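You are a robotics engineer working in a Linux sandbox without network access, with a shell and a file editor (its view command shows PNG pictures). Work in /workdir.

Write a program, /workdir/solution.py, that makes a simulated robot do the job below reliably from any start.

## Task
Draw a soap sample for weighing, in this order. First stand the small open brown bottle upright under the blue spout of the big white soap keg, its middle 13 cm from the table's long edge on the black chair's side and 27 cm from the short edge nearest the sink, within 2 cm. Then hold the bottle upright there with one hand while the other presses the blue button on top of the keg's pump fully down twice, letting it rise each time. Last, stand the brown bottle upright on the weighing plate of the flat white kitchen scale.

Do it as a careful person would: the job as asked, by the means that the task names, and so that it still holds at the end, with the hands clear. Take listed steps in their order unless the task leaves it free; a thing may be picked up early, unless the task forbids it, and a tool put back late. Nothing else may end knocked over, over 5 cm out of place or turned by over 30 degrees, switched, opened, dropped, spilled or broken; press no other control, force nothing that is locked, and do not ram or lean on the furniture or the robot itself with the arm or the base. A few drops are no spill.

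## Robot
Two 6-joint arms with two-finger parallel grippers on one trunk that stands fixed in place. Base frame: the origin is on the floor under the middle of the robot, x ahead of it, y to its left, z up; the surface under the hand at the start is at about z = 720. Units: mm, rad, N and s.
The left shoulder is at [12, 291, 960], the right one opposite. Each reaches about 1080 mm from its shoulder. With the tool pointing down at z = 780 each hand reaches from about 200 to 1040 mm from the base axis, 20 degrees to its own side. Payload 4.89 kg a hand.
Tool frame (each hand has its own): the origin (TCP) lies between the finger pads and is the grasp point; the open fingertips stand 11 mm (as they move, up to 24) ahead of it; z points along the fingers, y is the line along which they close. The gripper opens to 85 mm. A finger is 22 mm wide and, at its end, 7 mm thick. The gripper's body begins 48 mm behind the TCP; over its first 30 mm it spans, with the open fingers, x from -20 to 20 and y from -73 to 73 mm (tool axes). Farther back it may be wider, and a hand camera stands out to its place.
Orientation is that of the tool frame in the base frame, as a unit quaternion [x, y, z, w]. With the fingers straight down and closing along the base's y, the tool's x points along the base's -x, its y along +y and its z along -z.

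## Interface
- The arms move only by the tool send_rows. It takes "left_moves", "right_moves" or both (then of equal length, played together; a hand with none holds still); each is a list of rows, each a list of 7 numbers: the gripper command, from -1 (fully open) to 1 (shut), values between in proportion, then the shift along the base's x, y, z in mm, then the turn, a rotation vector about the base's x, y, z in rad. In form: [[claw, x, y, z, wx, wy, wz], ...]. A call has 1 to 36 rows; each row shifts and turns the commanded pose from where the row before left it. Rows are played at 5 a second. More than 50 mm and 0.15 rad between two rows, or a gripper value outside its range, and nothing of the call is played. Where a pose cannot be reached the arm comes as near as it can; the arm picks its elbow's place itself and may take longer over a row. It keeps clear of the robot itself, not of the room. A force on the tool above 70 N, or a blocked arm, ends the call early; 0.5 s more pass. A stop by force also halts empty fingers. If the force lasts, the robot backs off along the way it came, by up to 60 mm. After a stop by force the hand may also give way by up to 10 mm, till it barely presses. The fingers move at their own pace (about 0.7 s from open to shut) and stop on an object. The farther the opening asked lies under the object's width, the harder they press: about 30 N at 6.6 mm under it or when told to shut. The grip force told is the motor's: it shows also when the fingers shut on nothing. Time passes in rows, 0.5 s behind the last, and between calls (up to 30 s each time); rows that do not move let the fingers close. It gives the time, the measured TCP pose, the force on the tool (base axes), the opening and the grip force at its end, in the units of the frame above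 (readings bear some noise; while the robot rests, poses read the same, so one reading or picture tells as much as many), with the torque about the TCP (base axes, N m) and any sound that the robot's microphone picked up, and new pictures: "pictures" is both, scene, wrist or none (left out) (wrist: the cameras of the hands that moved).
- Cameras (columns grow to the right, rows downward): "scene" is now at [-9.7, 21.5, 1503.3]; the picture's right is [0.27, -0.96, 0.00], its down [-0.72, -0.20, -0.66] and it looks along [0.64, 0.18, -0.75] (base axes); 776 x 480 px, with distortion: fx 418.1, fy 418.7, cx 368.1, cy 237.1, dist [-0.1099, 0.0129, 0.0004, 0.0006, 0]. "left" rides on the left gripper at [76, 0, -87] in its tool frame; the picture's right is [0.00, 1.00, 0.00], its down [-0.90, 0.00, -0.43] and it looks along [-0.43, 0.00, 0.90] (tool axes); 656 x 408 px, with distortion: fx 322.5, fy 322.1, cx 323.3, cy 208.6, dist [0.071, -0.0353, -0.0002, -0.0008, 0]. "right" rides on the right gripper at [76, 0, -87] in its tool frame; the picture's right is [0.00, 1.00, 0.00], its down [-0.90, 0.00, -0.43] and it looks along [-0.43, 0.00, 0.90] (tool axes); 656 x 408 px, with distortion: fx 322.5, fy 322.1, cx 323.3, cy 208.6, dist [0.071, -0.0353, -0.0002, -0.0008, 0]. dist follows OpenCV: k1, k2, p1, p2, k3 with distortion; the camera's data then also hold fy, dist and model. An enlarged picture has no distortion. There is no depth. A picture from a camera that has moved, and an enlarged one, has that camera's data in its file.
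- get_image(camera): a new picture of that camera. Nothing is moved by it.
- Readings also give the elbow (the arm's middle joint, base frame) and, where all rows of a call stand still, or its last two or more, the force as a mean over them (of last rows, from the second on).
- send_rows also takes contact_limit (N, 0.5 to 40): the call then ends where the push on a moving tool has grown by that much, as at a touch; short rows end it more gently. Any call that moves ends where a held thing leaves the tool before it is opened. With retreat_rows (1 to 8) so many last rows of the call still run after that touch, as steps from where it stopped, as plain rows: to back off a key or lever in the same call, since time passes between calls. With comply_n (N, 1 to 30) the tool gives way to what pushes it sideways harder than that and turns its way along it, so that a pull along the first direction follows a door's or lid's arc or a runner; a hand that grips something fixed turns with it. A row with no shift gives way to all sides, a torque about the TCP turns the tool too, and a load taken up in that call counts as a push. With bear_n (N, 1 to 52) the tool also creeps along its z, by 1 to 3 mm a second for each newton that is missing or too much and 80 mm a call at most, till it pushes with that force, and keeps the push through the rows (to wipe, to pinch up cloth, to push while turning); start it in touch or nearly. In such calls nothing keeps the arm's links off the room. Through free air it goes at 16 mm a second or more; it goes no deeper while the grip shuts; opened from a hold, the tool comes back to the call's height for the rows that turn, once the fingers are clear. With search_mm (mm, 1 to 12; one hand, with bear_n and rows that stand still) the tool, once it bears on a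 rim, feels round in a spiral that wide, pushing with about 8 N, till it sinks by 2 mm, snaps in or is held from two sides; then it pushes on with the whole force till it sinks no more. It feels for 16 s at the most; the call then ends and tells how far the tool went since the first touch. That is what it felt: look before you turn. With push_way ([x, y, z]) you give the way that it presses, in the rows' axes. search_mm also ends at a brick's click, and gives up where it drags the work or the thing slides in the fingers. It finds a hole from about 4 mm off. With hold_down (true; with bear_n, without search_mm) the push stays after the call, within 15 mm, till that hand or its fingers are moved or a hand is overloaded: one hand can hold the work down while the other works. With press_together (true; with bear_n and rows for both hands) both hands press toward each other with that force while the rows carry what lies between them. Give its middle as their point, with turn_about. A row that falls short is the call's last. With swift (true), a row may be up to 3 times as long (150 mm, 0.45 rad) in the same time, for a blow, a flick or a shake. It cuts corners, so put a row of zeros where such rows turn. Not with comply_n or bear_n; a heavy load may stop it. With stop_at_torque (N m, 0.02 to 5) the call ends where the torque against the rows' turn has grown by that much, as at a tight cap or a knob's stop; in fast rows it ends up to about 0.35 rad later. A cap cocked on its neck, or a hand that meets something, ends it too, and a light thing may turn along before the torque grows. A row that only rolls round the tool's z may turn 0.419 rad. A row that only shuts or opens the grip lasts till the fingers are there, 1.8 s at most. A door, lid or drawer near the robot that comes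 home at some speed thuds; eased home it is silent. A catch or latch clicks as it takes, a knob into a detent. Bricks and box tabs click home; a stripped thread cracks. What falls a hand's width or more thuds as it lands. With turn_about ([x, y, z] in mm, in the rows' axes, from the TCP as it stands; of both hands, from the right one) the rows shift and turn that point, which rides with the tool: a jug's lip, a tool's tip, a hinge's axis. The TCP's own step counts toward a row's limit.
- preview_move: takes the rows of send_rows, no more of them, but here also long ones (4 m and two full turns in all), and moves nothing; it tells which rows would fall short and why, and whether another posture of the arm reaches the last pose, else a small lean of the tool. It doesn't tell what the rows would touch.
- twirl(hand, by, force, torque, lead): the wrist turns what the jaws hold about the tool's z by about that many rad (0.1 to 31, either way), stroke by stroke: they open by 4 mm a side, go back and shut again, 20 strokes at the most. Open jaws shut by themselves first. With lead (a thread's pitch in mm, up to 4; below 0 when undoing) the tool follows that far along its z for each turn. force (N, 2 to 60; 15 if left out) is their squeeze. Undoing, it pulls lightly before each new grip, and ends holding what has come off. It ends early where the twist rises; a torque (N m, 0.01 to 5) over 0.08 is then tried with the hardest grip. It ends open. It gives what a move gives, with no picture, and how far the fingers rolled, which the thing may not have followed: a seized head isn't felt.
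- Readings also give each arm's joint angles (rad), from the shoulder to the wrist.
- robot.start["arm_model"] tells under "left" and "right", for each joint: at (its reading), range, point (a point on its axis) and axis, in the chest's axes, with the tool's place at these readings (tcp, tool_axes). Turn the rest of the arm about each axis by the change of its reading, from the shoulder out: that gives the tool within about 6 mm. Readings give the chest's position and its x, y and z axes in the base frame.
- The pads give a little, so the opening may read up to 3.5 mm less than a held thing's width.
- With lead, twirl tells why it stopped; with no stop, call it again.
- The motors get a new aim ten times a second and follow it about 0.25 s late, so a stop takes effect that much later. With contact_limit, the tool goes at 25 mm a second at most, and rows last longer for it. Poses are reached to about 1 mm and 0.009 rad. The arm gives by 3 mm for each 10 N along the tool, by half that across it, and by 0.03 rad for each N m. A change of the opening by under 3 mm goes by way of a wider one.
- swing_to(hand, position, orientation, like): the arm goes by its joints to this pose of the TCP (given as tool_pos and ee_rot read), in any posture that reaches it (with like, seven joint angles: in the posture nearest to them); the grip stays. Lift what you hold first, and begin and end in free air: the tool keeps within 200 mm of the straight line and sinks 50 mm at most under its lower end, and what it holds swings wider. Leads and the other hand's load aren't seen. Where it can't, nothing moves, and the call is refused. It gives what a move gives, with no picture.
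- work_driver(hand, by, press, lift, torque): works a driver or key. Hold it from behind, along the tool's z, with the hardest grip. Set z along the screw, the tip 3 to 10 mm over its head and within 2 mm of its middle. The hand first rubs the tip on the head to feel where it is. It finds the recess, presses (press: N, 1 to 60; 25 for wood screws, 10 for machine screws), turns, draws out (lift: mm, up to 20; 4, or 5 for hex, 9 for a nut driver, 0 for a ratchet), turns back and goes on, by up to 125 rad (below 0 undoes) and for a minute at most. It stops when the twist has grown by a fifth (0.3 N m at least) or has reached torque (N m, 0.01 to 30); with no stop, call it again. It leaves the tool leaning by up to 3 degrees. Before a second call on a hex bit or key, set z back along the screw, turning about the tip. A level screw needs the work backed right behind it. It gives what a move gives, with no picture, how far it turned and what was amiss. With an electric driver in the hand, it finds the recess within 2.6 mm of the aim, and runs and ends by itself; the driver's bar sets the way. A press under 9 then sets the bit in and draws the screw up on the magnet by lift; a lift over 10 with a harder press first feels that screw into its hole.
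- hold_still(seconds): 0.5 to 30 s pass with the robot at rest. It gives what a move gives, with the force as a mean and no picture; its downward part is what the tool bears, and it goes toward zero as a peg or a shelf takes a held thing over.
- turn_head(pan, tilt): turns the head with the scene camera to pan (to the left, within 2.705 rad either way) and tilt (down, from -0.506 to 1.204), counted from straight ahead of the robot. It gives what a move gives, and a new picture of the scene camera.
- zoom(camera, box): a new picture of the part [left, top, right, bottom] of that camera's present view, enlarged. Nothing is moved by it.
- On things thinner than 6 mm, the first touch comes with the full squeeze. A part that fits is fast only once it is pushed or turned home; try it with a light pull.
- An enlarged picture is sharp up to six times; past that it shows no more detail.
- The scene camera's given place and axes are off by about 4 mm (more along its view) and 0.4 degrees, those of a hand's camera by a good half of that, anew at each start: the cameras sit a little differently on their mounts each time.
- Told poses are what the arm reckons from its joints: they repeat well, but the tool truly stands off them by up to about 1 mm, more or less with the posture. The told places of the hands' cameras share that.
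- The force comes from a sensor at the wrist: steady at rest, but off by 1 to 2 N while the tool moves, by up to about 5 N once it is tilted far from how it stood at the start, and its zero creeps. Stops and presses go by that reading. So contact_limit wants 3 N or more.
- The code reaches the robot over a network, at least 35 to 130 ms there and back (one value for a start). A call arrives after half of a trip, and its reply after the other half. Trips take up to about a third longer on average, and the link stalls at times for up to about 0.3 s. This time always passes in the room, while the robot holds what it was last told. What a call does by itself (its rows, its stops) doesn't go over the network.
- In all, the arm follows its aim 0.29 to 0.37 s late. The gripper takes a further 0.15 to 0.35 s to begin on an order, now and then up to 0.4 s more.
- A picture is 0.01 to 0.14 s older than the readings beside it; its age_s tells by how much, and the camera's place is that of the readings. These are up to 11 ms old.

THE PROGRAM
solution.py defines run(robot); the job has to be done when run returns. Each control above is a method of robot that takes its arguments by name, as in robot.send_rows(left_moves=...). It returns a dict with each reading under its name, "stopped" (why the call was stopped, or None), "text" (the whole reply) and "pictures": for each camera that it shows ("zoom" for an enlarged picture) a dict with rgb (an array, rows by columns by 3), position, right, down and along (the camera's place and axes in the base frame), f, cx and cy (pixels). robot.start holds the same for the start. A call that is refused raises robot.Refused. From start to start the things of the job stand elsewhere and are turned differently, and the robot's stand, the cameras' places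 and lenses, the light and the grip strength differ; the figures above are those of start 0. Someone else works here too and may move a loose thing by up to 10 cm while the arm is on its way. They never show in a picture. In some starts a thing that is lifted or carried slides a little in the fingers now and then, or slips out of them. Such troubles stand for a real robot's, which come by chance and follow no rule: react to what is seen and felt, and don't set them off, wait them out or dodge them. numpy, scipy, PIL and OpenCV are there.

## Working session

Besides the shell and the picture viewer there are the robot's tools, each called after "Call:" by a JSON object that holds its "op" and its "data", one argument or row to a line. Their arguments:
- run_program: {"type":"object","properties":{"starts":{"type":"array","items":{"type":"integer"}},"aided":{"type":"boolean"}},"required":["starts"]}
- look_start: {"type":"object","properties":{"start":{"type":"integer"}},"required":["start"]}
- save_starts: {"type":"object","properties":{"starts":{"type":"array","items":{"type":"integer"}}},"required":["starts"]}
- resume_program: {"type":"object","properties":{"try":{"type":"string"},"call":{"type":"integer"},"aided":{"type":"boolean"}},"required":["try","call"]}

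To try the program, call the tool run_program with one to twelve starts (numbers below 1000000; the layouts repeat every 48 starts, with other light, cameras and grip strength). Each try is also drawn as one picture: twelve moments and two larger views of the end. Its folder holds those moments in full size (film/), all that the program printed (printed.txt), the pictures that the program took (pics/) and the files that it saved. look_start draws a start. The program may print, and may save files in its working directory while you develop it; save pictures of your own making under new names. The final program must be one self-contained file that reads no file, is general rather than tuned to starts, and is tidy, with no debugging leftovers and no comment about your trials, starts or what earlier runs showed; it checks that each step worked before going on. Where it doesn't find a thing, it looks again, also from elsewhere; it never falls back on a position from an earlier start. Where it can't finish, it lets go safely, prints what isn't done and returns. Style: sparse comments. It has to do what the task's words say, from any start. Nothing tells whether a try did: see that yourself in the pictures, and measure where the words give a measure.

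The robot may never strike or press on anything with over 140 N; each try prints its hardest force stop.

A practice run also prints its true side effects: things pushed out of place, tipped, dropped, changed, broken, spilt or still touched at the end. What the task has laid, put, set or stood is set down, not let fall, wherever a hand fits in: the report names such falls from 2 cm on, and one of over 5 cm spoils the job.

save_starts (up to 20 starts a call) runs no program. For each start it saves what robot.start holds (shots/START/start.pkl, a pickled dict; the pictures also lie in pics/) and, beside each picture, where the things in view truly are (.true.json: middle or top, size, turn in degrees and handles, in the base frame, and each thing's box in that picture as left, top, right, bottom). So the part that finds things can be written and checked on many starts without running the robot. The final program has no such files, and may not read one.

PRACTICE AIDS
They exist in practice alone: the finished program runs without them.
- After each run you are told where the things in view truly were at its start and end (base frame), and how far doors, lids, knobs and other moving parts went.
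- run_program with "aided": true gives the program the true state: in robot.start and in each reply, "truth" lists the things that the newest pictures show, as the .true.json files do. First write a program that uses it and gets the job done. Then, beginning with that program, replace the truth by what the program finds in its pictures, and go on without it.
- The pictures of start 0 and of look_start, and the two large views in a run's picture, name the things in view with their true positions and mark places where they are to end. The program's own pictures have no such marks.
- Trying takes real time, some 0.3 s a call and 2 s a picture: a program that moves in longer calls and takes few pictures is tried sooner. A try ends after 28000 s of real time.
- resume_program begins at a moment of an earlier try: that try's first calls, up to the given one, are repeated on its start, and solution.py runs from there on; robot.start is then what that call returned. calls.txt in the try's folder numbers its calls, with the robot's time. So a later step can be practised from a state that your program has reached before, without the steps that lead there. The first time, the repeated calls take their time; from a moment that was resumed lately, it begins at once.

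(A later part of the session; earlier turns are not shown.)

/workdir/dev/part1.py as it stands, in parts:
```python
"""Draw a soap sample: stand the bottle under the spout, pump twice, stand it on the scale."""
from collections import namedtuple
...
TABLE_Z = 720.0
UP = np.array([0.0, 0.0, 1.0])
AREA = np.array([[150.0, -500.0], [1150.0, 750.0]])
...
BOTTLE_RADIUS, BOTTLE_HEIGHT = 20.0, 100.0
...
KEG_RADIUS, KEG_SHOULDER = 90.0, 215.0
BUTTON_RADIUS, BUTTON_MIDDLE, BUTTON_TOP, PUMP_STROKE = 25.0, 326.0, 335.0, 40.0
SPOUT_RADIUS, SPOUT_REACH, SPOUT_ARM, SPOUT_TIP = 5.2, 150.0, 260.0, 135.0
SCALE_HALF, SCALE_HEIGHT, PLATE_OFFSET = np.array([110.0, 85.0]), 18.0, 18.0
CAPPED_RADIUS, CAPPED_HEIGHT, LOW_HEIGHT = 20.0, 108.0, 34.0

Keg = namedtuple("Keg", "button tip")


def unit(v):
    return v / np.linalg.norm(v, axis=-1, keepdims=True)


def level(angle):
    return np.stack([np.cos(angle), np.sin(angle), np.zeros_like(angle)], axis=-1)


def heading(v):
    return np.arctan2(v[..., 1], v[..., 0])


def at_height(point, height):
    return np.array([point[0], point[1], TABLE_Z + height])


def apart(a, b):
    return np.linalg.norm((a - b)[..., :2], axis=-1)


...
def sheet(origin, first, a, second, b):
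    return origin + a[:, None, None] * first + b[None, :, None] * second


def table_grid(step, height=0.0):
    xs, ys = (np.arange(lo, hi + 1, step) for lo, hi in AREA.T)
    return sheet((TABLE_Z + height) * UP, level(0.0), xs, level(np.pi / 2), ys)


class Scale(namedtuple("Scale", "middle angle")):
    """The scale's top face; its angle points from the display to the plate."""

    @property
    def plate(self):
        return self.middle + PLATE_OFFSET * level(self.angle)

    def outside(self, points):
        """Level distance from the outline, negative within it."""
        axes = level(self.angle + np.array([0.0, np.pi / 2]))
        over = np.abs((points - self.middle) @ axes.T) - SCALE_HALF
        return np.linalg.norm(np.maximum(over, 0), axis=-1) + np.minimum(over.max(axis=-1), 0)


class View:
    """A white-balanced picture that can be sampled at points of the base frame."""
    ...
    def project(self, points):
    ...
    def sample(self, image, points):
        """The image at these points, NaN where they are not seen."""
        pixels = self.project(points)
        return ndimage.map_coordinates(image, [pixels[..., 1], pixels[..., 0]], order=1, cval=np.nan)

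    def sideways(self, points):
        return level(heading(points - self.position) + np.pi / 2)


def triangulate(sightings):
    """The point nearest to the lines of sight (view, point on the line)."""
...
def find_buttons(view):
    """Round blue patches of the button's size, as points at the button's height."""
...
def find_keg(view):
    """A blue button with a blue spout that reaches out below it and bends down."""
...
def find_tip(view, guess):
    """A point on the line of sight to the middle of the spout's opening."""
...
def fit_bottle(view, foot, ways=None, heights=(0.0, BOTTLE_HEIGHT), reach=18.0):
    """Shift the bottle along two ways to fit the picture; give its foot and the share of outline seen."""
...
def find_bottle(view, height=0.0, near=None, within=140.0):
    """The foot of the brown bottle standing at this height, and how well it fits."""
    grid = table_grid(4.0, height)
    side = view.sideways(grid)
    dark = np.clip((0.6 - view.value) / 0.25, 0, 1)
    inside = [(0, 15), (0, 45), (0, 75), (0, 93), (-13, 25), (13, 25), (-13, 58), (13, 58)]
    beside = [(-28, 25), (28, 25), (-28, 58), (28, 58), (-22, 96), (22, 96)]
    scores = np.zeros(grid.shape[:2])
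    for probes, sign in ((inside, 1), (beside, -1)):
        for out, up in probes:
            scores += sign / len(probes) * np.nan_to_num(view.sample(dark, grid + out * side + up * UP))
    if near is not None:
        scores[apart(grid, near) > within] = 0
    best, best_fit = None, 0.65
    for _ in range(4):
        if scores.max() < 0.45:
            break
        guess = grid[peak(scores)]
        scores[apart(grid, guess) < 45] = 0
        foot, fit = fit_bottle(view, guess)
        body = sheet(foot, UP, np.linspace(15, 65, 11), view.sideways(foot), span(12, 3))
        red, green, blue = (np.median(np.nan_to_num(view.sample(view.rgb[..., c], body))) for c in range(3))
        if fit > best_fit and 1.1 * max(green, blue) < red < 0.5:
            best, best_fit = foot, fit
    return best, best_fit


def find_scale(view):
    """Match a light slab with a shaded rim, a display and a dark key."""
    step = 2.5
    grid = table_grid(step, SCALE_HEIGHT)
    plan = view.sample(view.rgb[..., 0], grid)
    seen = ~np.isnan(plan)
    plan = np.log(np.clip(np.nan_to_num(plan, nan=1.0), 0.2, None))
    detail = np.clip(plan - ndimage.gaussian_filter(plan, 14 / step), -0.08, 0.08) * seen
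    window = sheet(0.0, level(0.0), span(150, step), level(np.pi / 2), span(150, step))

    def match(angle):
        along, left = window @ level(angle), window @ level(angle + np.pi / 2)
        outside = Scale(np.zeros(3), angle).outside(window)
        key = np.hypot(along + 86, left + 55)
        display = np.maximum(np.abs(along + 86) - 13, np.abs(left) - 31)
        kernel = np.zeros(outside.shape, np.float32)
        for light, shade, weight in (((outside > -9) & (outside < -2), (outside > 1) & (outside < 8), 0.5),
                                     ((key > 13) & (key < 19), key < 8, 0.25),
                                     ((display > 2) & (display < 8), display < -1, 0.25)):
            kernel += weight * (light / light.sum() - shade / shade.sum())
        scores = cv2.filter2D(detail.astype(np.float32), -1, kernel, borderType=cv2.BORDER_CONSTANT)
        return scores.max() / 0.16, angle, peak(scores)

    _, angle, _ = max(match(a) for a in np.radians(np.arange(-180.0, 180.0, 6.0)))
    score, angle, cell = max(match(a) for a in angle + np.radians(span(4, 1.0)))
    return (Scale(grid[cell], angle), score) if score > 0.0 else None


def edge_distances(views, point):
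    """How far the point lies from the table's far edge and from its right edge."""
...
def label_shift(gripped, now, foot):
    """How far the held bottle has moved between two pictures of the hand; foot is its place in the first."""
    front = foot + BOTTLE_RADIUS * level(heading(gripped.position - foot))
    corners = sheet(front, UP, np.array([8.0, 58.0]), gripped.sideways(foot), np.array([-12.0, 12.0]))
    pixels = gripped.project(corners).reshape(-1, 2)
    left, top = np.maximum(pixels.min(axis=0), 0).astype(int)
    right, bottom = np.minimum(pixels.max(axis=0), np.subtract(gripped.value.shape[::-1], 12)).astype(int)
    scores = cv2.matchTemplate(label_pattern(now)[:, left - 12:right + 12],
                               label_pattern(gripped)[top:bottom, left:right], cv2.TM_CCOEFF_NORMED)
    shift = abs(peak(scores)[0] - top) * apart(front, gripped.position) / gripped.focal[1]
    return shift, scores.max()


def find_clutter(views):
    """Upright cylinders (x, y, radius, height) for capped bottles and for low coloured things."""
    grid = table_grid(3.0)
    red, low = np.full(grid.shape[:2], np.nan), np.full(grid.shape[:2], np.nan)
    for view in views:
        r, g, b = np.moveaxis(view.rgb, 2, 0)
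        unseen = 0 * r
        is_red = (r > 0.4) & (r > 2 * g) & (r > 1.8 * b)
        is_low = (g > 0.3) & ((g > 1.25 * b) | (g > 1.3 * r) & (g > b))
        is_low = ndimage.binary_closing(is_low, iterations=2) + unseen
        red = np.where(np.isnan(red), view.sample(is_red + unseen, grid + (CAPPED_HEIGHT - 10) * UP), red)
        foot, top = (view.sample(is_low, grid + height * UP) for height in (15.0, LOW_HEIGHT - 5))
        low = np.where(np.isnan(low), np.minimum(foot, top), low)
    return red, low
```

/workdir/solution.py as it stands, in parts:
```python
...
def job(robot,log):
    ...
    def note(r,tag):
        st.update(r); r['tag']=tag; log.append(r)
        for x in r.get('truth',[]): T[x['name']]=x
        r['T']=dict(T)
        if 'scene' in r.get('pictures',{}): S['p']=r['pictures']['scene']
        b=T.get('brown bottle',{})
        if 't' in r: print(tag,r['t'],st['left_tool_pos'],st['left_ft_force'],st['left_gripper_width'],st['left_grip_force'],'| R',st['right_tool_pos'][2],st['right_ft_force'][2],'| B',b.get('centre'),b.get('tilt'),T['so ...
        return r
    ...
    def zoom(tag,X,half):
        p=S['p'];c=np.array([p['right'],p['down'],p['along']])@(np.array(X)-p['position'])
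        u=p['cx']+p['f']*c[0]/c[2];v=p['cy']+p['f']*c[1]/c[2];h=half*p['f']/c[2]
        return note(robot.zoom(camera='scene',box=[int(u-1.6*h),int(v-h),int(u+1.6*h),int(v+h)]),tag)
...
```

View /workdir/dev/m1.png

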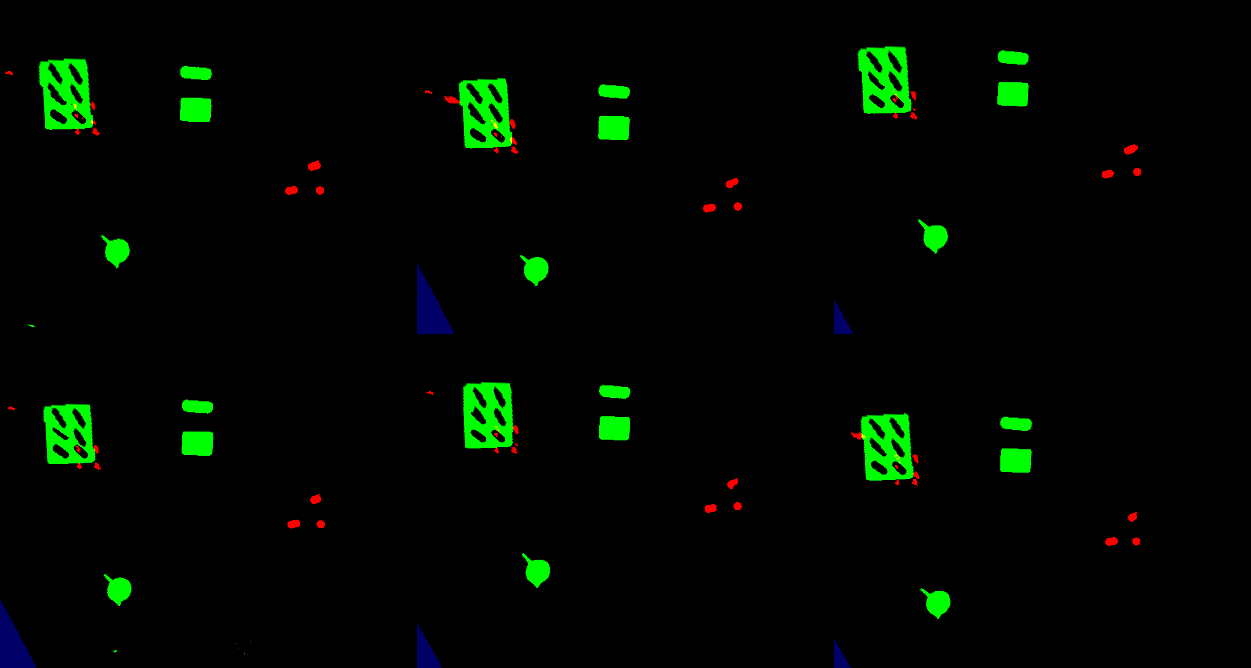

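```bash
cd /workdir; python3 - <<'E'
s=open('dev/part1.py').read()
s=s[:s.index('def find_clutter')]
s+='''def find_clutter(views, step):
    """A height map of the red-capped bottles and of the low green, yellow and orange things."""
    grid = table_grid(step)
    nearest = np.full((2, *grid.shape[:2]), np.inf)
    found = np.zeros(nearest.shape, bool)
    for view in views:
        red, green, blue = np.moveaxis(view.rgb, 2, 0)
        caps = (red > 0.4) & (red > 2 * green) & (red > 1.8 * blue)
        low = (green > 0.3) & ((green > 1.25 * blue) | (green > 1.3 * red) & (green > blue))
        caps, low = (np.where(np.isnan(red), np.nan, mask) for mask in (caps, low))
        seen = np.array([view.sample(caps, grid + (CAPPED_HEIGHT - 10) * UP),
                         np.minimum(*(view.sample(low, grid + h * UP) for h in (15.0, LOW_HEIGHT - 5)))])
        distance = np.where(np.isnan(seen), np.inf, apart(grid, view.position))
        found = np.where(distance < nearest, seen > 0.5, found)
        nearest = np.minimum(distance, nearest)
    caps, low = (ndimage.binary_opening(ndimage.binary_closing(mask)) for mask in found)
    heights = LOW_HEIGHT * low
    labels, count = ndimage.label(caps)
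    for label in range(1, count + 1):
        heights[apart(grid, grid[labels == label].mean(axis=0)) < CAPPED_RADIUS] = CAPPED_HEIGHT
    return heights
'''
s=s.replace("return (Scale(grid[cell], angle), score) if score > 0.0 else None","return Scale(grid[cell], angle) if score > 0.45 else None")
s=s.replace('''standing at this height, and how well it fits."""''','''standing at this height, or None, and how well it fits."""''')
s=s.replace('''
Keg = namedtuple''','''
GRIP_TILT, GRIP_HEIGHT, GRIP_DEPTH = np.radians(45.0), 45.0, 2.0
CARRY_LIFT, LEG_LENGTH, LOOK_BACK, LOOK_RISE = 17.0, 45.0, 130.0, 80.0
RIM_OUTER, RIM_MIDDLE, RIM_INNER = 38.0, 8.0, -28.0
SPOUT_APPROACH = np.radians(48.0)
PRESS_TILT, PRESS_POINT = np.radians(28.0), np.array([11.0, 0.0, 24.0])
OPEN, AJAR, SHUT = -1.0, -0.75, 1.0
# Spheres (x, y, z, radius) in tool axes that cover fingers, body, wrist and camera.
HAND_SPHERES = np.array(
    [(0, side * y, z, r) for side in (-1, 1)
     for y, z, r in ((40, 8, 13), (40, -10, 13), (46, -28, 18), (52, -50, 20), (52, -75, 20))]
    + [(0, 0, -z, 41) for z in (115, 155, 200, 242, 270)]
    + [(0, 0, -75, 30), (79, 0, -101, 20), (55, 0, -113, 12), (-38, 0, -106, 24)], float)

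Keg = namedtuple''')
open('dev/part1.py','w').write(s)
E
cat > dev/part2.py <<'E'


def attitude(azimuth, tilt):
    """The tool leaning from straight down toward this azimuth, its camera underneath."""
    return Rotation.from_euler("ZY", [azimuth, np.pi - tilt])


def grip_pose(foot, azimuth, back=0.0, rise=0.0):
    turn = attitude(azimuth, GRIP_TILT)
    return foot + (GRIP_HEIGHT + rise) * UP - turn.apply([0, 0, GRIP_DEPTH + back]), turn


class Arm:
    """Where an arm's hand, wrist and forearm end lie for a pose of its tool."""

    def __init__(self, model, chest):
        points, axes = np.array(model["point"]) + chest, np.array(model["axis"])
        tcp, along = np.array(model["tcp"]) + chest, np.array(model["tool_axes"][2])
        self.shoulder = points[0]
        self.tool_length = (tcp - points[5]) @ along
        wrist = tcp - self.tool_length * along
        self.link = np.linalg.norm(wrist - points[5])
        self.offset = (wrist - self.shoulder) @ axes[1]

    def spheres(self, tcp, turn):
        for *centre, radius in HAND_SPHERES:
            yield tcp + turn.apply(centre), radius
        along = turn.apply(UP)
        wrist = tcp - self.tool_length * along
        sine = np.clip(self.offset / apart(wrist, self.shoulder), -1, 1)
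        normal = level(heading(wrist - self.shoulder) - np.arcsin(sine) + np.pi / 2)
        link = self.link * unit(np.cross(normal, along))
        for share in (0.6, 1.0, 1.28):
            yield wrist + share * link, 42.0
        for share in (0.5, 1.0):
            yield wrist + link - share * self.offset * normal, 46.0


class Room:
    """The free space over the table, and ways through it for the hand with the bottle."""

    STEP = 6.0
    AZIMUTHS = np.radians(np.arange(-135.0, 46.0, 7.5))

    def __init__(self, views, keg, scale, arm):
        self.scale, self.arm = scale, arm
        grid = table_grid(self.STEP)
        heights = find_clutter(views, self.STEP)
        from_keg = apart(grid, keg.button)
        top = np.interp(from_keg, [30, 31, KEG_RADIUS], [BUTTON_TOP, SPOUT_ARM, KEG_SHOULDER])
        heights = np.where(from_keg < KEG_RADIUS, top, heights)
        heights[apart(grid, scale.key) < 14] = SCALE_HEIGHT + 4
        self.floor_room = self.STEP * ndimage.distance_transform_edt(heights == 0)[..., None]
        heights = np.maximum(heights, SCALE_HEIGHT * (scale.outside(grid) < 0))
        solid = np.arange(0.0, 400.0, self.STEP) <= heights[..., None]
        solid[heights == 0] = False
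        bend = at_height(keg.tip, SPOUT_ARM)
        spout = np.r_[np.linspace(keg.tip, bend, 40), np.linspace(bend, at_height(keg.button, SPOUT_ARM), 40)]
        for way in level(np.arange(4) * np.pi / 2):
            solid[tuple(np.rint(self.cells(spout + SPOUT_RADIUS * way)).astype(int))] = True
        self.air_room = self.STEP * ndimage.distance_transform_edt(~solid)

    def cells(self, points):
        return np.moveaxis(np.atleast_2d(points) - at_height(AREA[0], 0), -1, 0) / self.STEP

    def room(self, distances, points):
        return ndimage.map_coordinates(distances, self.cells(points), order=1, mode="nearest")

    def hand_room(self, tcp, turn):
        return np.min([self.room(self.air_room, centre) - radius
                       for centre, radius in self.arm.spheres(tcp, turn)], axis=0)

    def strain(self, foot, azimuth):
        return np.abs(azimuth - heading(foot - self.arm.shoulder) + np.radians(15.0))

    def grip_azimuth(self, foot):
        def merit(azimuth):
            room = min(self.hand_room(*grip_pose(foot, azimuth, back))[0]
                       for back in np.linspace(0, LOOK_BACK, 6))
            return min(room, 10.0) + 0.5 * min(room, 28.0) - 10.0 * self.strain(foot, azimuth)

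        return max(self.AZIMUTHS, key=merit)

    def carry_height(self, points):
        return TABLE_Z + CARRY_LIFT + SCALE_HEIGHT * (self.scale.outside(points) < RIM_OUTER)

    def cheapest_path(self, start, goal):
        """Rows of (x, y, azimuth) from start to goal that keep bottle and hand clear."""
        step, azimuths = 12.0, self.AZIMUTHS[::2]
        xs, ys = (np.arange(min(a, b) - 180, max(a, b) + 180, step) for a, b in zip(start[:2], goal[:2]))
        feet = sheet(0.0, level(0.0), xs, level(np.pi / 2), ys)
        feet[..., 2] = self.carry_height(feet)
        outside = self.scale.outside(feet)
        base = 1 + 3 * ((outside > RIM_INNER) & (outside < RIM_OUTER + step))
        base = base + np.maximum(BOTTLE_RADIUS + 35 - self.room(self.floor_room, feet), 0) ** 2 / 25
        cost = np.stack([base + np.maximum(25 - self.hand_room(*grip_pose(feet, a)), 0) ** 2 / 15
                         + self.strain(feet, a) for a in azimuths], axis=-1)
        nodes = np.stack(np.meshgrid(xs, ys, azimuths, indexing="ij"), axis=-1).reshape(-1, 3)
        index = np.arange(cost.size).reshape(cost.shape)
        padded = np.pad(index, 1, constant_values=-1)
        others = np.lib.stride_tricks.sliding_window_view(padded, (3, 3, 3)).reshape(-1, 27)[:, 14:]
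        first, second = np.nonzero(others >= 0)[0], others[others >= 0]
        metric, cost = np.array([1.0, 1.0, 80.0]), cost.ravel()
        weights = np.linalg.norm((nodes[first] - nodes[second]) * metric, axis=1) * (cost[first] + cost[second])
        graph = sparse.csr_matrix((weights, (first, second)), shape=(cost.size, cost.size))
        begin, end = (np.argmin(np.linalg.norm((nodes - p) * metric, axis=1)) for p in (start, goal))
        toward = dijkstra(graph, directed=False, indices=end, return_predecessors=True)[1]
        path = [begin]
        while path[-1] != end:
            path.append(toward[path[-1]])
        path = np.vstack([start, ndimage.uniform_filter1d(nodes[path], 3, axis=0)[1:-1], goal])
        way = np.r_[0, np.cumsum(np.linalg.norm(np.diff(path, axis=0) * metric, axis=1))]
        return np.stack([np.interp(np.linspace(0, way[-1], int(way[-1]) + 2), way, c) for c in path.T], axis=1)

    def route(self, foot, azimuth, goal, goal_azimuth):
        """Short legs (foot, azimuth), low over the table and stepping up at the scale's rim."""
        path = self.cheapest_path(np.r_[foot[:2], azimuth], np.r_[goal[:2], goal_azimuth])
        zones = np.digitize(self.scale.outside(path), [RIM_INNER, RIM_MIDDLE, RIM_OUTER])
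        marks = np.unique(np.r_[0, np.flatnonzero(np.diff(zones)), len(path) - 1])
        legs, height = [], foot[2]
        for first, last in zip(marks, marks[1:]):
            stops = np.linspace(first, last, int(np.ceil((last - first) / LEG_LENGTH)) + 1).astype(int)
            wanted = self.carry_height(path[last])
            for x, y, turn in path[stops[1:] if wanted == height else stops]:
                legs.append((np.array([x, y, wanted]), turn))
            height = wanted
        return legs


class Unfinished(Exception):
    """A step of the job cannot be completed."""


class Body:
    """The robot's moves and pictures, with its newest readings."""

    def __init__(self, robot):
        self.robot = robot
        self.state = dict(robot.start)
        self.claw = {"left": OPEN, "right": OPEN}
        self.head = None

    def position(self, hand):
        return np.array(self.state[hand + "_tool_pos"])

    def turn(self, hand):
        return Rotation.from_quat(self.state[hand + "_ee_rot"])

    def opening(self, hand):
        return self.state[hand + "_gripper_width"]

    def play(self, changes, speed, settle=0, **options):
        """Shift and turn each hand evenly by its six numbers; true if nothing stopped it."""
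        count = int(np.ceil(max(max(1, 5 * np.linalg.norm(c[:3]) / speed, np.linalg.norm(c[3:]) / 0.11)
                                for c in changes.values())))
        rows = {hand + "_moves": [[self.claw[hand], *(change / count).tolist()]] * count
                + [[self.claw[hand]] + [0.0] * 6] * settle for hand, change in changes.items()}
        for first in range(0, count + settle, 36):
            self.state.update(self.robot.send_rows(**{k: r[first:first + 36] for k, r in rows.items()}, **options))
            if self.state["stopped"]:
                return False
        return True

    def lack(self, hand, position, turn):
        return np.r_[position - self.position(hand), (turn * self.turn(hand).inv()).as_rotvec()]

    def move(self, speed=200.0, **poses):
        for _ in range(3):
            self.play({hand: self.lack(hand, *pose) for hand, pose in poses.items()}, speed, settle=1)
            lacks = [self.lack(hand, *pose) for hand, pose in poses.items()]
            if all(np.linalg.norm(lack[:3]) < 4 and np.linalg.norm(lack[3:]) < 0.04 for lack in lacks):
                return
            if self.state["stopped"]:
                break
        raise Unfinished(self.state["stopped"] or "a pose is out of reach")

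    def shift(self, hand, offset, speed, **options):
        return self.play({hand: np.r_[offset, np.zeros(3)]}, speed, **options)

    def set_claw(self, hand, claw):
        self.claw[hand] = claw
        self.shift(hand, np.zeros(3), 1.0, settle=1)

    def hand_view(self, hand, mask=True):
        picture = self.robot.get_image(camera=hand)["pictures"][hand]
        return View(picture, open_fingers=mask and self.claw[hand] != SHUT)

    def head_view(self, pan, tilt):
        reply = self.robot.turn_head(pan=pan, tilt=tilt)
        self.state.update(reply)
        self.head = View(reply["pictures"]["scene"])
        return self.head

    def head_close_up(self, point, half_height):
        size = np.array(self.head.value.shape[::-1])
        half = half_height * self.head.focal[0] / np.linalg.norm(point - self.head.position) * size / size[1]
        middle = np.clip(self.head.project(point), half, size - 1 - half)
        box = [int(v) for v in (*(middle - half), *(middle + half))]
        return View(self.robot.zoom(camera="scene", box=box)["pictures"]["zoom"])


class Job:
    """The left hand carries and holds the bottle, the right one works the pump."""

    def __init__(self, robot):
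        self.body = Body(robot)
        chest = np.array(robot.start["chest position"])
        self.arms = {hand: Arm(robot.start["arm_model"][hand], chest) for hand in ("left", "right")}
        self.keg = self.scale = self.room = None
        self.foot = self.azimuth = self.gripped = None

    # Looking

    def look_around(self):
        down = attitude(0.0, 0.0)
        for spread, pan, tilt in ((380, 0.0, 0.85), (470, -0.25, 0.75), (470, 0.25, 0.8), (520, 0.0, 0.7)):
            self.body.move(left=(at_height([430, spread], 530), down), right=(at_height([430, -spread], 530), down))
            view = self.body.head_view(pan, tilt)
            self.keg, self.scale = find_keg(view), find_scale(view) or self.scale
            if self.keg and self.scale:
                return
        raise Unfinished(f"the {'scale' if self.keg else 'keg'} was not found")

    def overhead_poses(self):
        down = attitude(0.0, 0.0)
        return {"left": (at_height(self.scale.plate + [-90, -50, 0], 420), down),
                "right": (at_height(self.keg.button + [-170, 20, 0], 480), down)}

    def survey(self):
        """Look down with both hands, and update scale, clutter and bottle."""
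        self.body.move(**self.overhead_poses())
        views = [self.body.hand_view("left"), self.body.hand_view("right")]
        scale = find_scale(views[0]) or find_scale(views[1])
        if scale is None:
            raise Unfinished("the scale is no longer seen")
        self.scale = scale
        self.room = Room(views + [self.body.head], self.keg, self.scale, self.arms["left"])
        self.foot = self.spot_bottle(views)
        if self.foot is None:
            self.foot = self.search_bottle()
        return views

    def spot_bottle(self, views, near=None):
        finds = []
        for view in views:
            foot, fit = find_bottle(view, 0.0, near)
            if foot is None or self.scale.outside(foot) < BOTTLE_RADIUS + 25:
                raised, raised_fit = find_bottle(view, SCALE_HEIGHT, near)
                if raised is not None and self.scale.outside(raised) < -5:
                    foot, fit = raised, raised_fit
            if foot is not None:
                finds.append((fit, foot))
        return max(finds, key=lambda find: find[0])[1] if finds else None

    def search_bottle(self):
        poses = self.overhead_poses()
        for offset in ([-150, 0, 60], [80, 0, 60], [-200, -100, 80], [-200, 120, 80]):
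            self.body.move(**{hand: (position + offset, turn) for hand, (position, turn) in poses.items()})
            foot = self.spot_bottle([self.body.hand_view("left"), self.body.hand_view("right")])
            if foot is None:
                foot = self.spot_bottle([self.body.head_view(0.0, 0.85)])
            if foot is not None:
                self.body.move(**poses)
                return foot
        raise Unfinished("no upright brown bottle was found")

    def refine_keg(self):
        self.body.move(**self.overhead_poses())
        views = [self.body.head_close_up((self.keg.button + self.keg.tip) / 2, 150),
                 self.body.hand_view("right", mask=False)]
        buttons = [(view, self.spot_button(view)) for view in views]
        tips = [(view, find_tip(view, self.keg.tip)) for view in views]
        for name, sightings in (("button", buttons), ("tip", tips)):
            if all(point is not None for _, point in sightings):
                self.keg = self.keg._replace(**{name: triangulate(sightings)})

    def spot_button(self, view):
        buttons = [b for b in find_buttons(view) if apart(b, self.keg.button) < 45]
        # The collar under the button shows nearer to the camera.
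        return max(buttons, key=lambda b: apart(b, view.position), default=None)

    def measure_under_spout(self):
        """The level offset of the bottle's mouth from the spout, or None where they are not seen together."""
        views = [self.body.hand_view("left"), self.body.hand_view("right", mask=False), self.spout_close_up()]
        pairs = [(view, self.sight_mouth(view), find_tip(view, self.keg.tip)) for view in views]
        pairs = [pair for pair in pairs if pair[1] is not None and pair[2] is not None]
        if len(pairs) < 2:
            return None
        mouth = triangulate([(view, mouth) for view, mouth, _ in pairs])
        self.keg = self.keg._replace(tip=triangulate([(view, tip) for view, _, tip in pairs]))
        return (mouth - self.keg.tip) * [1, 1, 0]

    def spout_close_up(self):
        return self.body.head_close_up(at_height(self.keg.tip, 80), 100)

    def sight_mouth(self, view):
        foot, fit = fit_bottle(view, self.foot, (view.sideways(self.foot), UP), (62.0, BOTTLE_HEIGHT), 24.0)
        return foot + BOTTLE_HEIGHT * UP if fit > 0.5 else None

    # Handling the bottle

    def reach(self, back=0.0, rise=0.0, speed=150.0):
        self.body.move(speed, left=grip_pose(self.foot, self.azimuth, back, rise))

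    def still_there(self):
        """The bottle's foot as the left hand sees it, and whether that is where it was expected."""
        foot = self.spot_bottle([self.body.hand_view("left")], self.foot)
        return foot, foot is not None and apart(foot, self.foot) < 12

    def pick_up(self):
        """Close in by stages, with a look after each, and grip the standing bottle."""
        for _ in range(8):
            if self.foot is None:
                self.survey()
            self.azimuth = self.room.grip_azimuth(self.foot)
            self.body.claw["left"] = AJAR
            for back, rise in ((LOOK_BACK, LOOK_RISE), (LOOK_BACK, 0.0), (60.0, 0.0)):
                self.reach(back, rise)
                seen, in_place = self.still_there()
                if not in_place:
                    break
                self.foot = seen
            if in_place and self.grip():
                return
            self.withdraw()
            self.foot = seen
        raise Unfinished("the bottle could not be gripped")

    def grip(self):
        self.reach(speed=100.0)
        self.body.set_claw("left", SHUT)
        if abs(self.body.opening("left") - 2 * BOTTLE_RADIUS) > 5:
            self.let_go()
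            return False
        self.gripped = self.body.hand_view("left"), self.foot
        return True

    def grip_holds(self):
        view, foot = self.gripped
        shift, likeness = label_shift(view, self.body.hand_view("left"), foot)
        return self.body.opening("left") > 2 * BOTTLE_RADIUS - 5 and shift < 3.5 and likeness > 0.55

    def held_foot(self):
        return self.body.position("left") - grip_pose(np.zeros(3), self.azimuth)[0]

    def carry(self, legs):
        """Carry the bottle along the legs; false if it slid in the fingers on the way."""
        for foot, self.azimuth in legs:
            change = self.body.lack("left", *grip_pose(foot, self.azimuth))
            if self.body.play({"left": change}, 60.0, settle=1) and self.grip_holds():
                continue
            here = self.held_foot()
            beside = [f for f, _ in legs if self.scale.outside(f) > RIM_OUTER - 5]
            if beside and RIM_INNER + 10 < self.scale.outside(here) < RIM_OUTER - 8:
                self.body.shift("left", (min(beside, key=lambda f: apart(f, here)) - here) * [1, 1, 0], 30.0)
            return False
        return True

    def set_down(self):
        """Lower the bottle till it is felt to stand."""
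        ground = TABLE_Z + SCALE_HEIGHT * (self.scale.outside(self.held_foot()) < 0)
        last_touch = np.inf
        for _ in range(6):
            if self.body.opening("left") < 10:
                break
            drop = max(self.held_foot()[2] - ground, 0) + 8
            touched = not self.body.shift("left", -drop * UP, 8.0, contact_limit=3.5)
            height = self.held_foot()[2]
            if touched and (height < ground + 3 or last_touch - height < 1) or height < TABLE_Z - 8:
                break
            last_touch = height if touched else np.inf
        self.foot = np.r_[self.held_foot()[:2], ground]

    def let_go(self):
        for _ in range(3):
            self.body.set_claw("left", AJAR)
            if self.body.opening("left") > 2 * BOTTLE_RADIUS + 20:
                self.gripped = None
                self.reach(LOOK_BACK, speed=100.0)
                return
        raise Unfinished("the fingers do not open")

    def withdraw(self):
        if self.body.position("left")[2] < grip_pose(self.foot, self.azimuth, LOOK_BACK)[0][2] - 10:
            self.reach(LOOK_BACK)
        self.reach(LOOK_BACK, LOOK_RISE)

    def bring(self, goal, azimuth):
        """Stand the bottle at the goal; after a slide it is put down and gripped anew."""
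        for _ in range(12):
            self.pick_up()
            arrived = self.carry(self.room.route(self.foot, self.azimuth, goal, azimuth))
            self.set_down()
            self.let_go()
            if arrived:
                return
            self.withdraw()
        raise Unfinished("the bottle keeps sliding in the fingers")

    # The steps

    def stand_under_spout(self):
        """Ends with the bottle standing centred under the spout, held by the left hand."""
        self.look_around()
        self.refine_keg()
        edges = edge_distances(self.survey(), self.keg.tip)
        print(f"The spout is {edges[0]:.0f} mm from the long edge and {edges[1]:.0f} mm from the short edge.")
        azimuth = heading(self.keg.button - self.keg.tip) + SPOUT_APPROACH
        for _ in range(4):
            self.bring(at_height(self.keg.tip, 0), azimuth)
            if self.centre_and_hold():
                return
            self.withdraw()
            self.survey()
        raise Unfinished("the bottle's mouth could not be centred under the spout")

    def centre_and_hold(self):
        for tolerance in (1.5, 2.0, 2.0, 2.5, 3.0):
            offset = self.measure_under_spout()
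            if offset is None:
                return False
            mouth = self.sight_mouth(self.spout_close_up())
            self.reach(60.0)
            if not (self.still_there()[1] and self.grip()):
                return False
            if np.linalg.norm(offset) < tolerance:
                held = self.sight_mouth(self.spout_close_up())
                if mouth is None or held is not None and np.linalg.norm(held - mouth) < tolerance + 0.5:
                    return True
            else:
                lifted = self.held_foot() + 5 * UP
                self.carry([(lifted, self.azimuth), (lifted - offset, self.azimuth)])
                self.set_down()
            self.let_go()
        return False

    def pump_twice(self):
        turn = attitude(heading(self.keg.button - self.arms["right"].shoulder), PRESS_TILT)
        strokes = 0
        for _ in range(3):
            button = self.look_at_button(turn)
            if not self.grip_holds():
                raise Unfinished("the bottle has moved in the hand")
            strokes += self.stroke(at_height(button, BUTTON_TOP) - turn.apply(PRESS_POINT), turn)
            if strokes == 2:
                self.look_at_button(turn)
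                return
        raise Unfinished("the button does not go fully down")

    def look_at_button(self, turn):
        """Where the risen button stands, seen from close by."""
        self.body.claw["right"] = OPEN
        for offset in ([-30, 0, 0], [-10, 0, 30], [-50, 15, 50]):
            self.body.move(right=(at_height(self.keg.button, BUTTON_TOP + 125) + offset, turn))
            button = self.spot_button(self.body.hand_view("right", mask=False))
            if button is not None and apart(button, self.keg.button) < 18:
                return (button + self.keg.button) / 2
        raise Unfinished("the pump's button is not seen standing up")

    def stroke(self, top, turn):
        """Press the button to its stop and let it rise; true if it went the whole way."""
        body = self.body
        body.claw["right"] = SHUT
        body.move(75.0, right=(top + 15 * UP, turn))
        for _ in range(4):
            body.shift("right", (top[2] - 12 - body.position("right")[2]) * UP, 10.0, contact_limit=3.0)
            if body.position("right")[2] < top[2] + 5:
                break
        touch = body.position("right")[2]
        # The arm gives under load, so it is sent deeper than the stroke.
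        sent, at_stop = PUMP_STROKE + 8, False
        blocked = not body.shift("right", -sent * UP, 20.0, settle=2, contact_limit=40.0)
        while not (blocked or at_stop) and sent < PUMP_STROKE + 32:
            before = body.position("right")[2]
            if touch - before > PUMP_STROKE + 5:
                break
            blocked = not body.shift("right", -4 * UP, 20.0, settle=2)
            at_stop = before - body.position("right")[2] < 0.8
            sent += 4
        travel = touch - body.position("right")[2]
        body.shift("right", ((travel if blocked else sent) + 18) * UP, 40.0, settle=3)
        return (at_stop or blocked) and abs(travel - PUMP_STROKE) < 5

    def stand_on_scale(self):
        self.let_go()
        for attempt in range(4):
            self.withdraw()
            self.survey()
            if self.foot[2] > TABLE_Z and apart(self.foot, self.scale.plate) < 35:
                return
            if attempt < 3:
                self.bring(self.scale.plate, self.room.grip_azimuth(self.scale.plate))
        raise Unfinished("the bottle is not seen standing on the plate")

    def give_up(self):
        if self.gripped:
            self.set_down()
            self.let_go()
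        for hand in ("left", "right"):
            self.body.shift(hand, max(TABLE_Z + 450 - self.body.position(hand)[2], 0) * UP, 100.0)


def run(robot):
    job = Job(robot)
    steps = [("stand the bottle under the spout", job.stand_under_spout),
             ("press the pump twice", job.pump_twice),
             ("stand the bottle on the scale", job.stand_on_scale)]
    try:
        while steps:
            steps[0][1]()
            steps.pop(0)
        print("The sample is drawn and stands on the scale.")
    except (Unfinished, robot.Refused) as trouble:
        print(f"Not done: {'; '.join(name for name, _ in steps)} ({trouble}).")
        try:
            job.give_up()
        except (Unfinished, robot.Refused) as trouble:
            print(f"The hands could not be cleared ({trouble}).")
E
python3 - <<'E'
s=open('/workdir/dev/part1.py').read()
s=s.replace('''    def outside(self, points):''','''    @property
    def key(self):
        return self.middle - KEY_OFFSET @ level(self.angle + np.array([0.0, np.pi / 2]))

    def outside(self, points):''')
s=s.replace("CAPPED_RADIUS, CAPPED_HEIGHT, LOW","KEY_OFFSET = np.array([86.0, 55.0])\nCAPPED_RADIUS, CAPPED_HEIGHT, LOW",1)
s=s.replace('''        outside = Scale(np.zeros(3), angle).outside(window)
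        key = np.hypot(along + 86, left + 55)
        display = np.maximum(np.abs(along + 86) - 13, np.abs(left) - 31)''','''        model = Scale(np.zeros(3), angle)
        outside, key = model.outside(window), apart(window, model.key)
        display = np.maximum(np.abs(along + KEY_OFFSET[0]) - 13, np.abs(left) - 31)''')
open('/workdir/dev/part1.py','w').write(s)
E
cat dev/part1.py dev/part2.py > dev/main.py
cat > dev/trace.py <<'E'


# ---- tracing (development only)
def _trace():
    import functools
    log = open("trace.txt", "w", buffering=1)
    np.set_printoptions(precision=1, suppress=True, linewidth=250)
    depth = [0]; B = {}
    def short(x):
        if isinstance(x, View): return "V" + str(x.position.round().astype(int))
        if isinstance(x, (float, np.floating)): return f"{x:.2f}"
        if isinstance(x, (list, tuple)): return "(" + ",".join(short(i) for i in x) + ")"
        if isinstance(x, (np.ndarray, bool, np.bool_, str, int)) or x is None: return str(x)
        return "."
    def wrap(owner, name):
        f = owner[name] if isinstance(owner, dict) else getattr(owner, name)
        @functools.wraps(f)
        def g(*a, **k):
            if a and isinstance(a[0], Job): B["b"] = a[0].body
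            depth[0] += 1
            try: r = f(*a, **k)
            finally: depth[0] -= 1
            st = B["b"].state if B else {}
            extra = ""
            if name == "play": extra = f" L{st['left_tool_pos']} w{st['left_gripper_width']} R{st['right_tool_pos']} F{st['right_ft_force'][2]} {(st['stopped'] or '')[:90]}"
            if name in ("survey", "refine_keg", "set_down"): extra = f" keg{short(a[0].keg)} scale{short(a[0].scale)} foot{short(a[0].foot)}"
            log.write(f"{st.get('t')} {' ' * depth[0]}{name} -> {short(r)}{extra}\n")
            return r
        owner.__setitem__(name, g) if isinstance(owner, dict) else setattr(owner, name, g)
    for n in ("find_keg", "find_tip", "find_bottle", "find_scale", "label_shift", "edge_distances"): wrap(globals(), n)
    for n, f in list(vars(Job).items()):
        if callable(f) and n not in ("__init__", "held_foot", "reach", "overhead_poses", "spout_close_up"): wrap(Job, n)
    for n in ("grip_azimuth", "route"): wrap(Room, n)
    wrap(Body, "play")
_run = run
def run(robot):
    _trace()
    _run(robot)
E
cat dev/main.py dev/trace.py > solution.py
cat > dev/mc.py <<'E'
import sys,pickle,time
sys.path.insert(0,'dev')
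from main import *
np.set_printoptions(precision=0,suppress=True,linewidth=200)
def load(d):
    P={}
    for r in pickle.load(open(d+'/log.pkl','rb')):
        for c,p in r.get('pictures',{}).items(): P.setdefault((r['tag'],c),(p,r))
    return P
cyl=[(0,-150,90,0,215,'keg'),(0,0,5.3,135,260,'spout'),(30,350,62,0,145,'jug'),(16,275,15,0,135,'jugh'),(-477,410,40,0,25,'funnel'),(-477,410,8,0,88,'funnel'),(-301,195,10,0,21,'key')]
cyl+=[(x,y,19,0,107,'soap') for x,y in((-290,-120),(-290,-200),(-215,-190))]
cyl+=[(x-820,y+60,19,0,105,'clear') for x,y in((592,363),(513,360),(512,431),(588,435),(593,502),(522,505),(590,575),(515,575))]
box=[(-45,170,31,46,32,'sponge'),(60,170,20,48,34,'brush'),(-215,250,110,85,18,'scale')]
def dist(p,flat=False,skip=()):
    o=[]
    for x,y,r,z0,z1,n in cyl:
        if n in skip: continue
        d=np.hypot(p[0]-x,p[1]-y)-r;dz=0 if flat else max(z0-p[2],p[2]-z1,0);o.append((np.hypot(max(d,0),dz) if dz else d,n))
    for x,y,a,b,h,n in box:
        if n in skip: continue
        o.append((np.linalg.norm(np.maximum([abs(p[0]-x)-a,abs(p[1]-y)-b,0 if flat else p[2]-h],0)),n))
    return min(o)
rng=np.random.default_rng(int(sys.argv[1]));worst=[]
for d in ('0','15','9','8'):
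    P=load('runs/006_start'+d);T=P['head','scene'][1]['T'];F=np.array(T['filling spot']['top']);st=P['start','scene'][1]
    arm=Arm(st['arm_model']['left'],np.array(st['chest position']))
    views=[View(P['survey','left'][0],True),View(P['survey','right'][0],True),View(P['head','scene'][0])]
    t0=time.time();room=Room(views,Keg(F+[0,-150,326],F+[0,0,135]),Scale(F+[-215,250,18],0.0),arm)
    def hand(foot,az,back=0,rise=0):
        o=[]
        for c,r in arm.spheres(*grip_pose(foot,az,back,rise)):
            q,n=dist(c-F);o.append((round(float(q-r)),n))
        return min(o)
    def check(foot,az,legs):
        h=b=(99,'')
        for f,a in legs:
            for s in np.linspace(0,1,4):
                p=foot+(f-foot)*s;h=min(h,hand(p,az+(a-az)*s));q,n=dist(p-F,True,('spout','key','scale') if p[2]>742 or room.scale.outside(p)<0 else('spout',));b=min(b,(round(float(q-20)),n))
            foot,az=f,a
        return h,b
    az=room.grip_azimuth(F);az2=room.grip_azimuth(room.scale.plate);legs=room.route(F,az,room.scale.plate,az2)
    print(d,round(time.time()-t0,1),np.degrees([az,az2]),check(F,az,legs),hand(room.scale.plate,az2),' '.join(f'{f-F}' for f,a in legs) if d=='0' else '')
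    for k in range(int(sys.argv[2])):
        while True:
            p=np.array([rng.uniform(-410,-30),rng.uniform(-135,150),0])
            if dist(p,True,('spout',))[0]<55: continue
            if k%2: p+=rng.uniform(30,100)*level(rng.uniform(0,6.3))
            if dist(p,True,('spout',))[0]>32: break
        foot=F+p;az=room.grip_azimuth(foot);g=min(hand(foot,az,b) for b in(0,30,60,90,130))
        legs=room.route(foot,az,F,np.radians(-42));h,b=check(foot,az,legs)
        worst.append(min(g[0],h[0],b[0]))
        if worst[-1]<8: print('  ',p[:2],round(np.degrees(az)),g,h,b,len(legs))
print(np.percentile(worst,[0,5,25,50]))
E
python3 dev/mc.py 0 50
```

```text
0 0.5 [-45. -38.] ((18, 'keg'), (18, 'scale')) (28, 'scale') [ 0.  0. 17.] [-35.  18.  17.] [-64.  47.  17.] [-99.  67.  17.] [-132.   91.   17.] [-149.  127.   17.] [-149.  127.   35.] [-149.  157.   35.] [-149.  193.   35.] [-170.  225.   35.] [-197.  250.   35.]
15 0.5 [-38. -22.] ((15, 'keg'), (18, 'scale')) (28, 'scale') 
9 0.6 [-45. -38.] ((18, 'keg'), (18, 'scale')) (28, 'scale') 
   [-141. -142.] -53 (7, 'keg') (7, 'keg') (31, 'keg') 7
8 0.5 [-45. -30.] ((18, 'keg'), (18, 'scale')) (28, 'scale') 
   [-136. -139.] -53 (4, 'keg') (4, 'keg') (27, 'keg') 7
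   [-152. -143.] -68 (7, 'soap') (7, 'soap') (36, 'keg') 7
[ 4. 16. 17. 17.]
```

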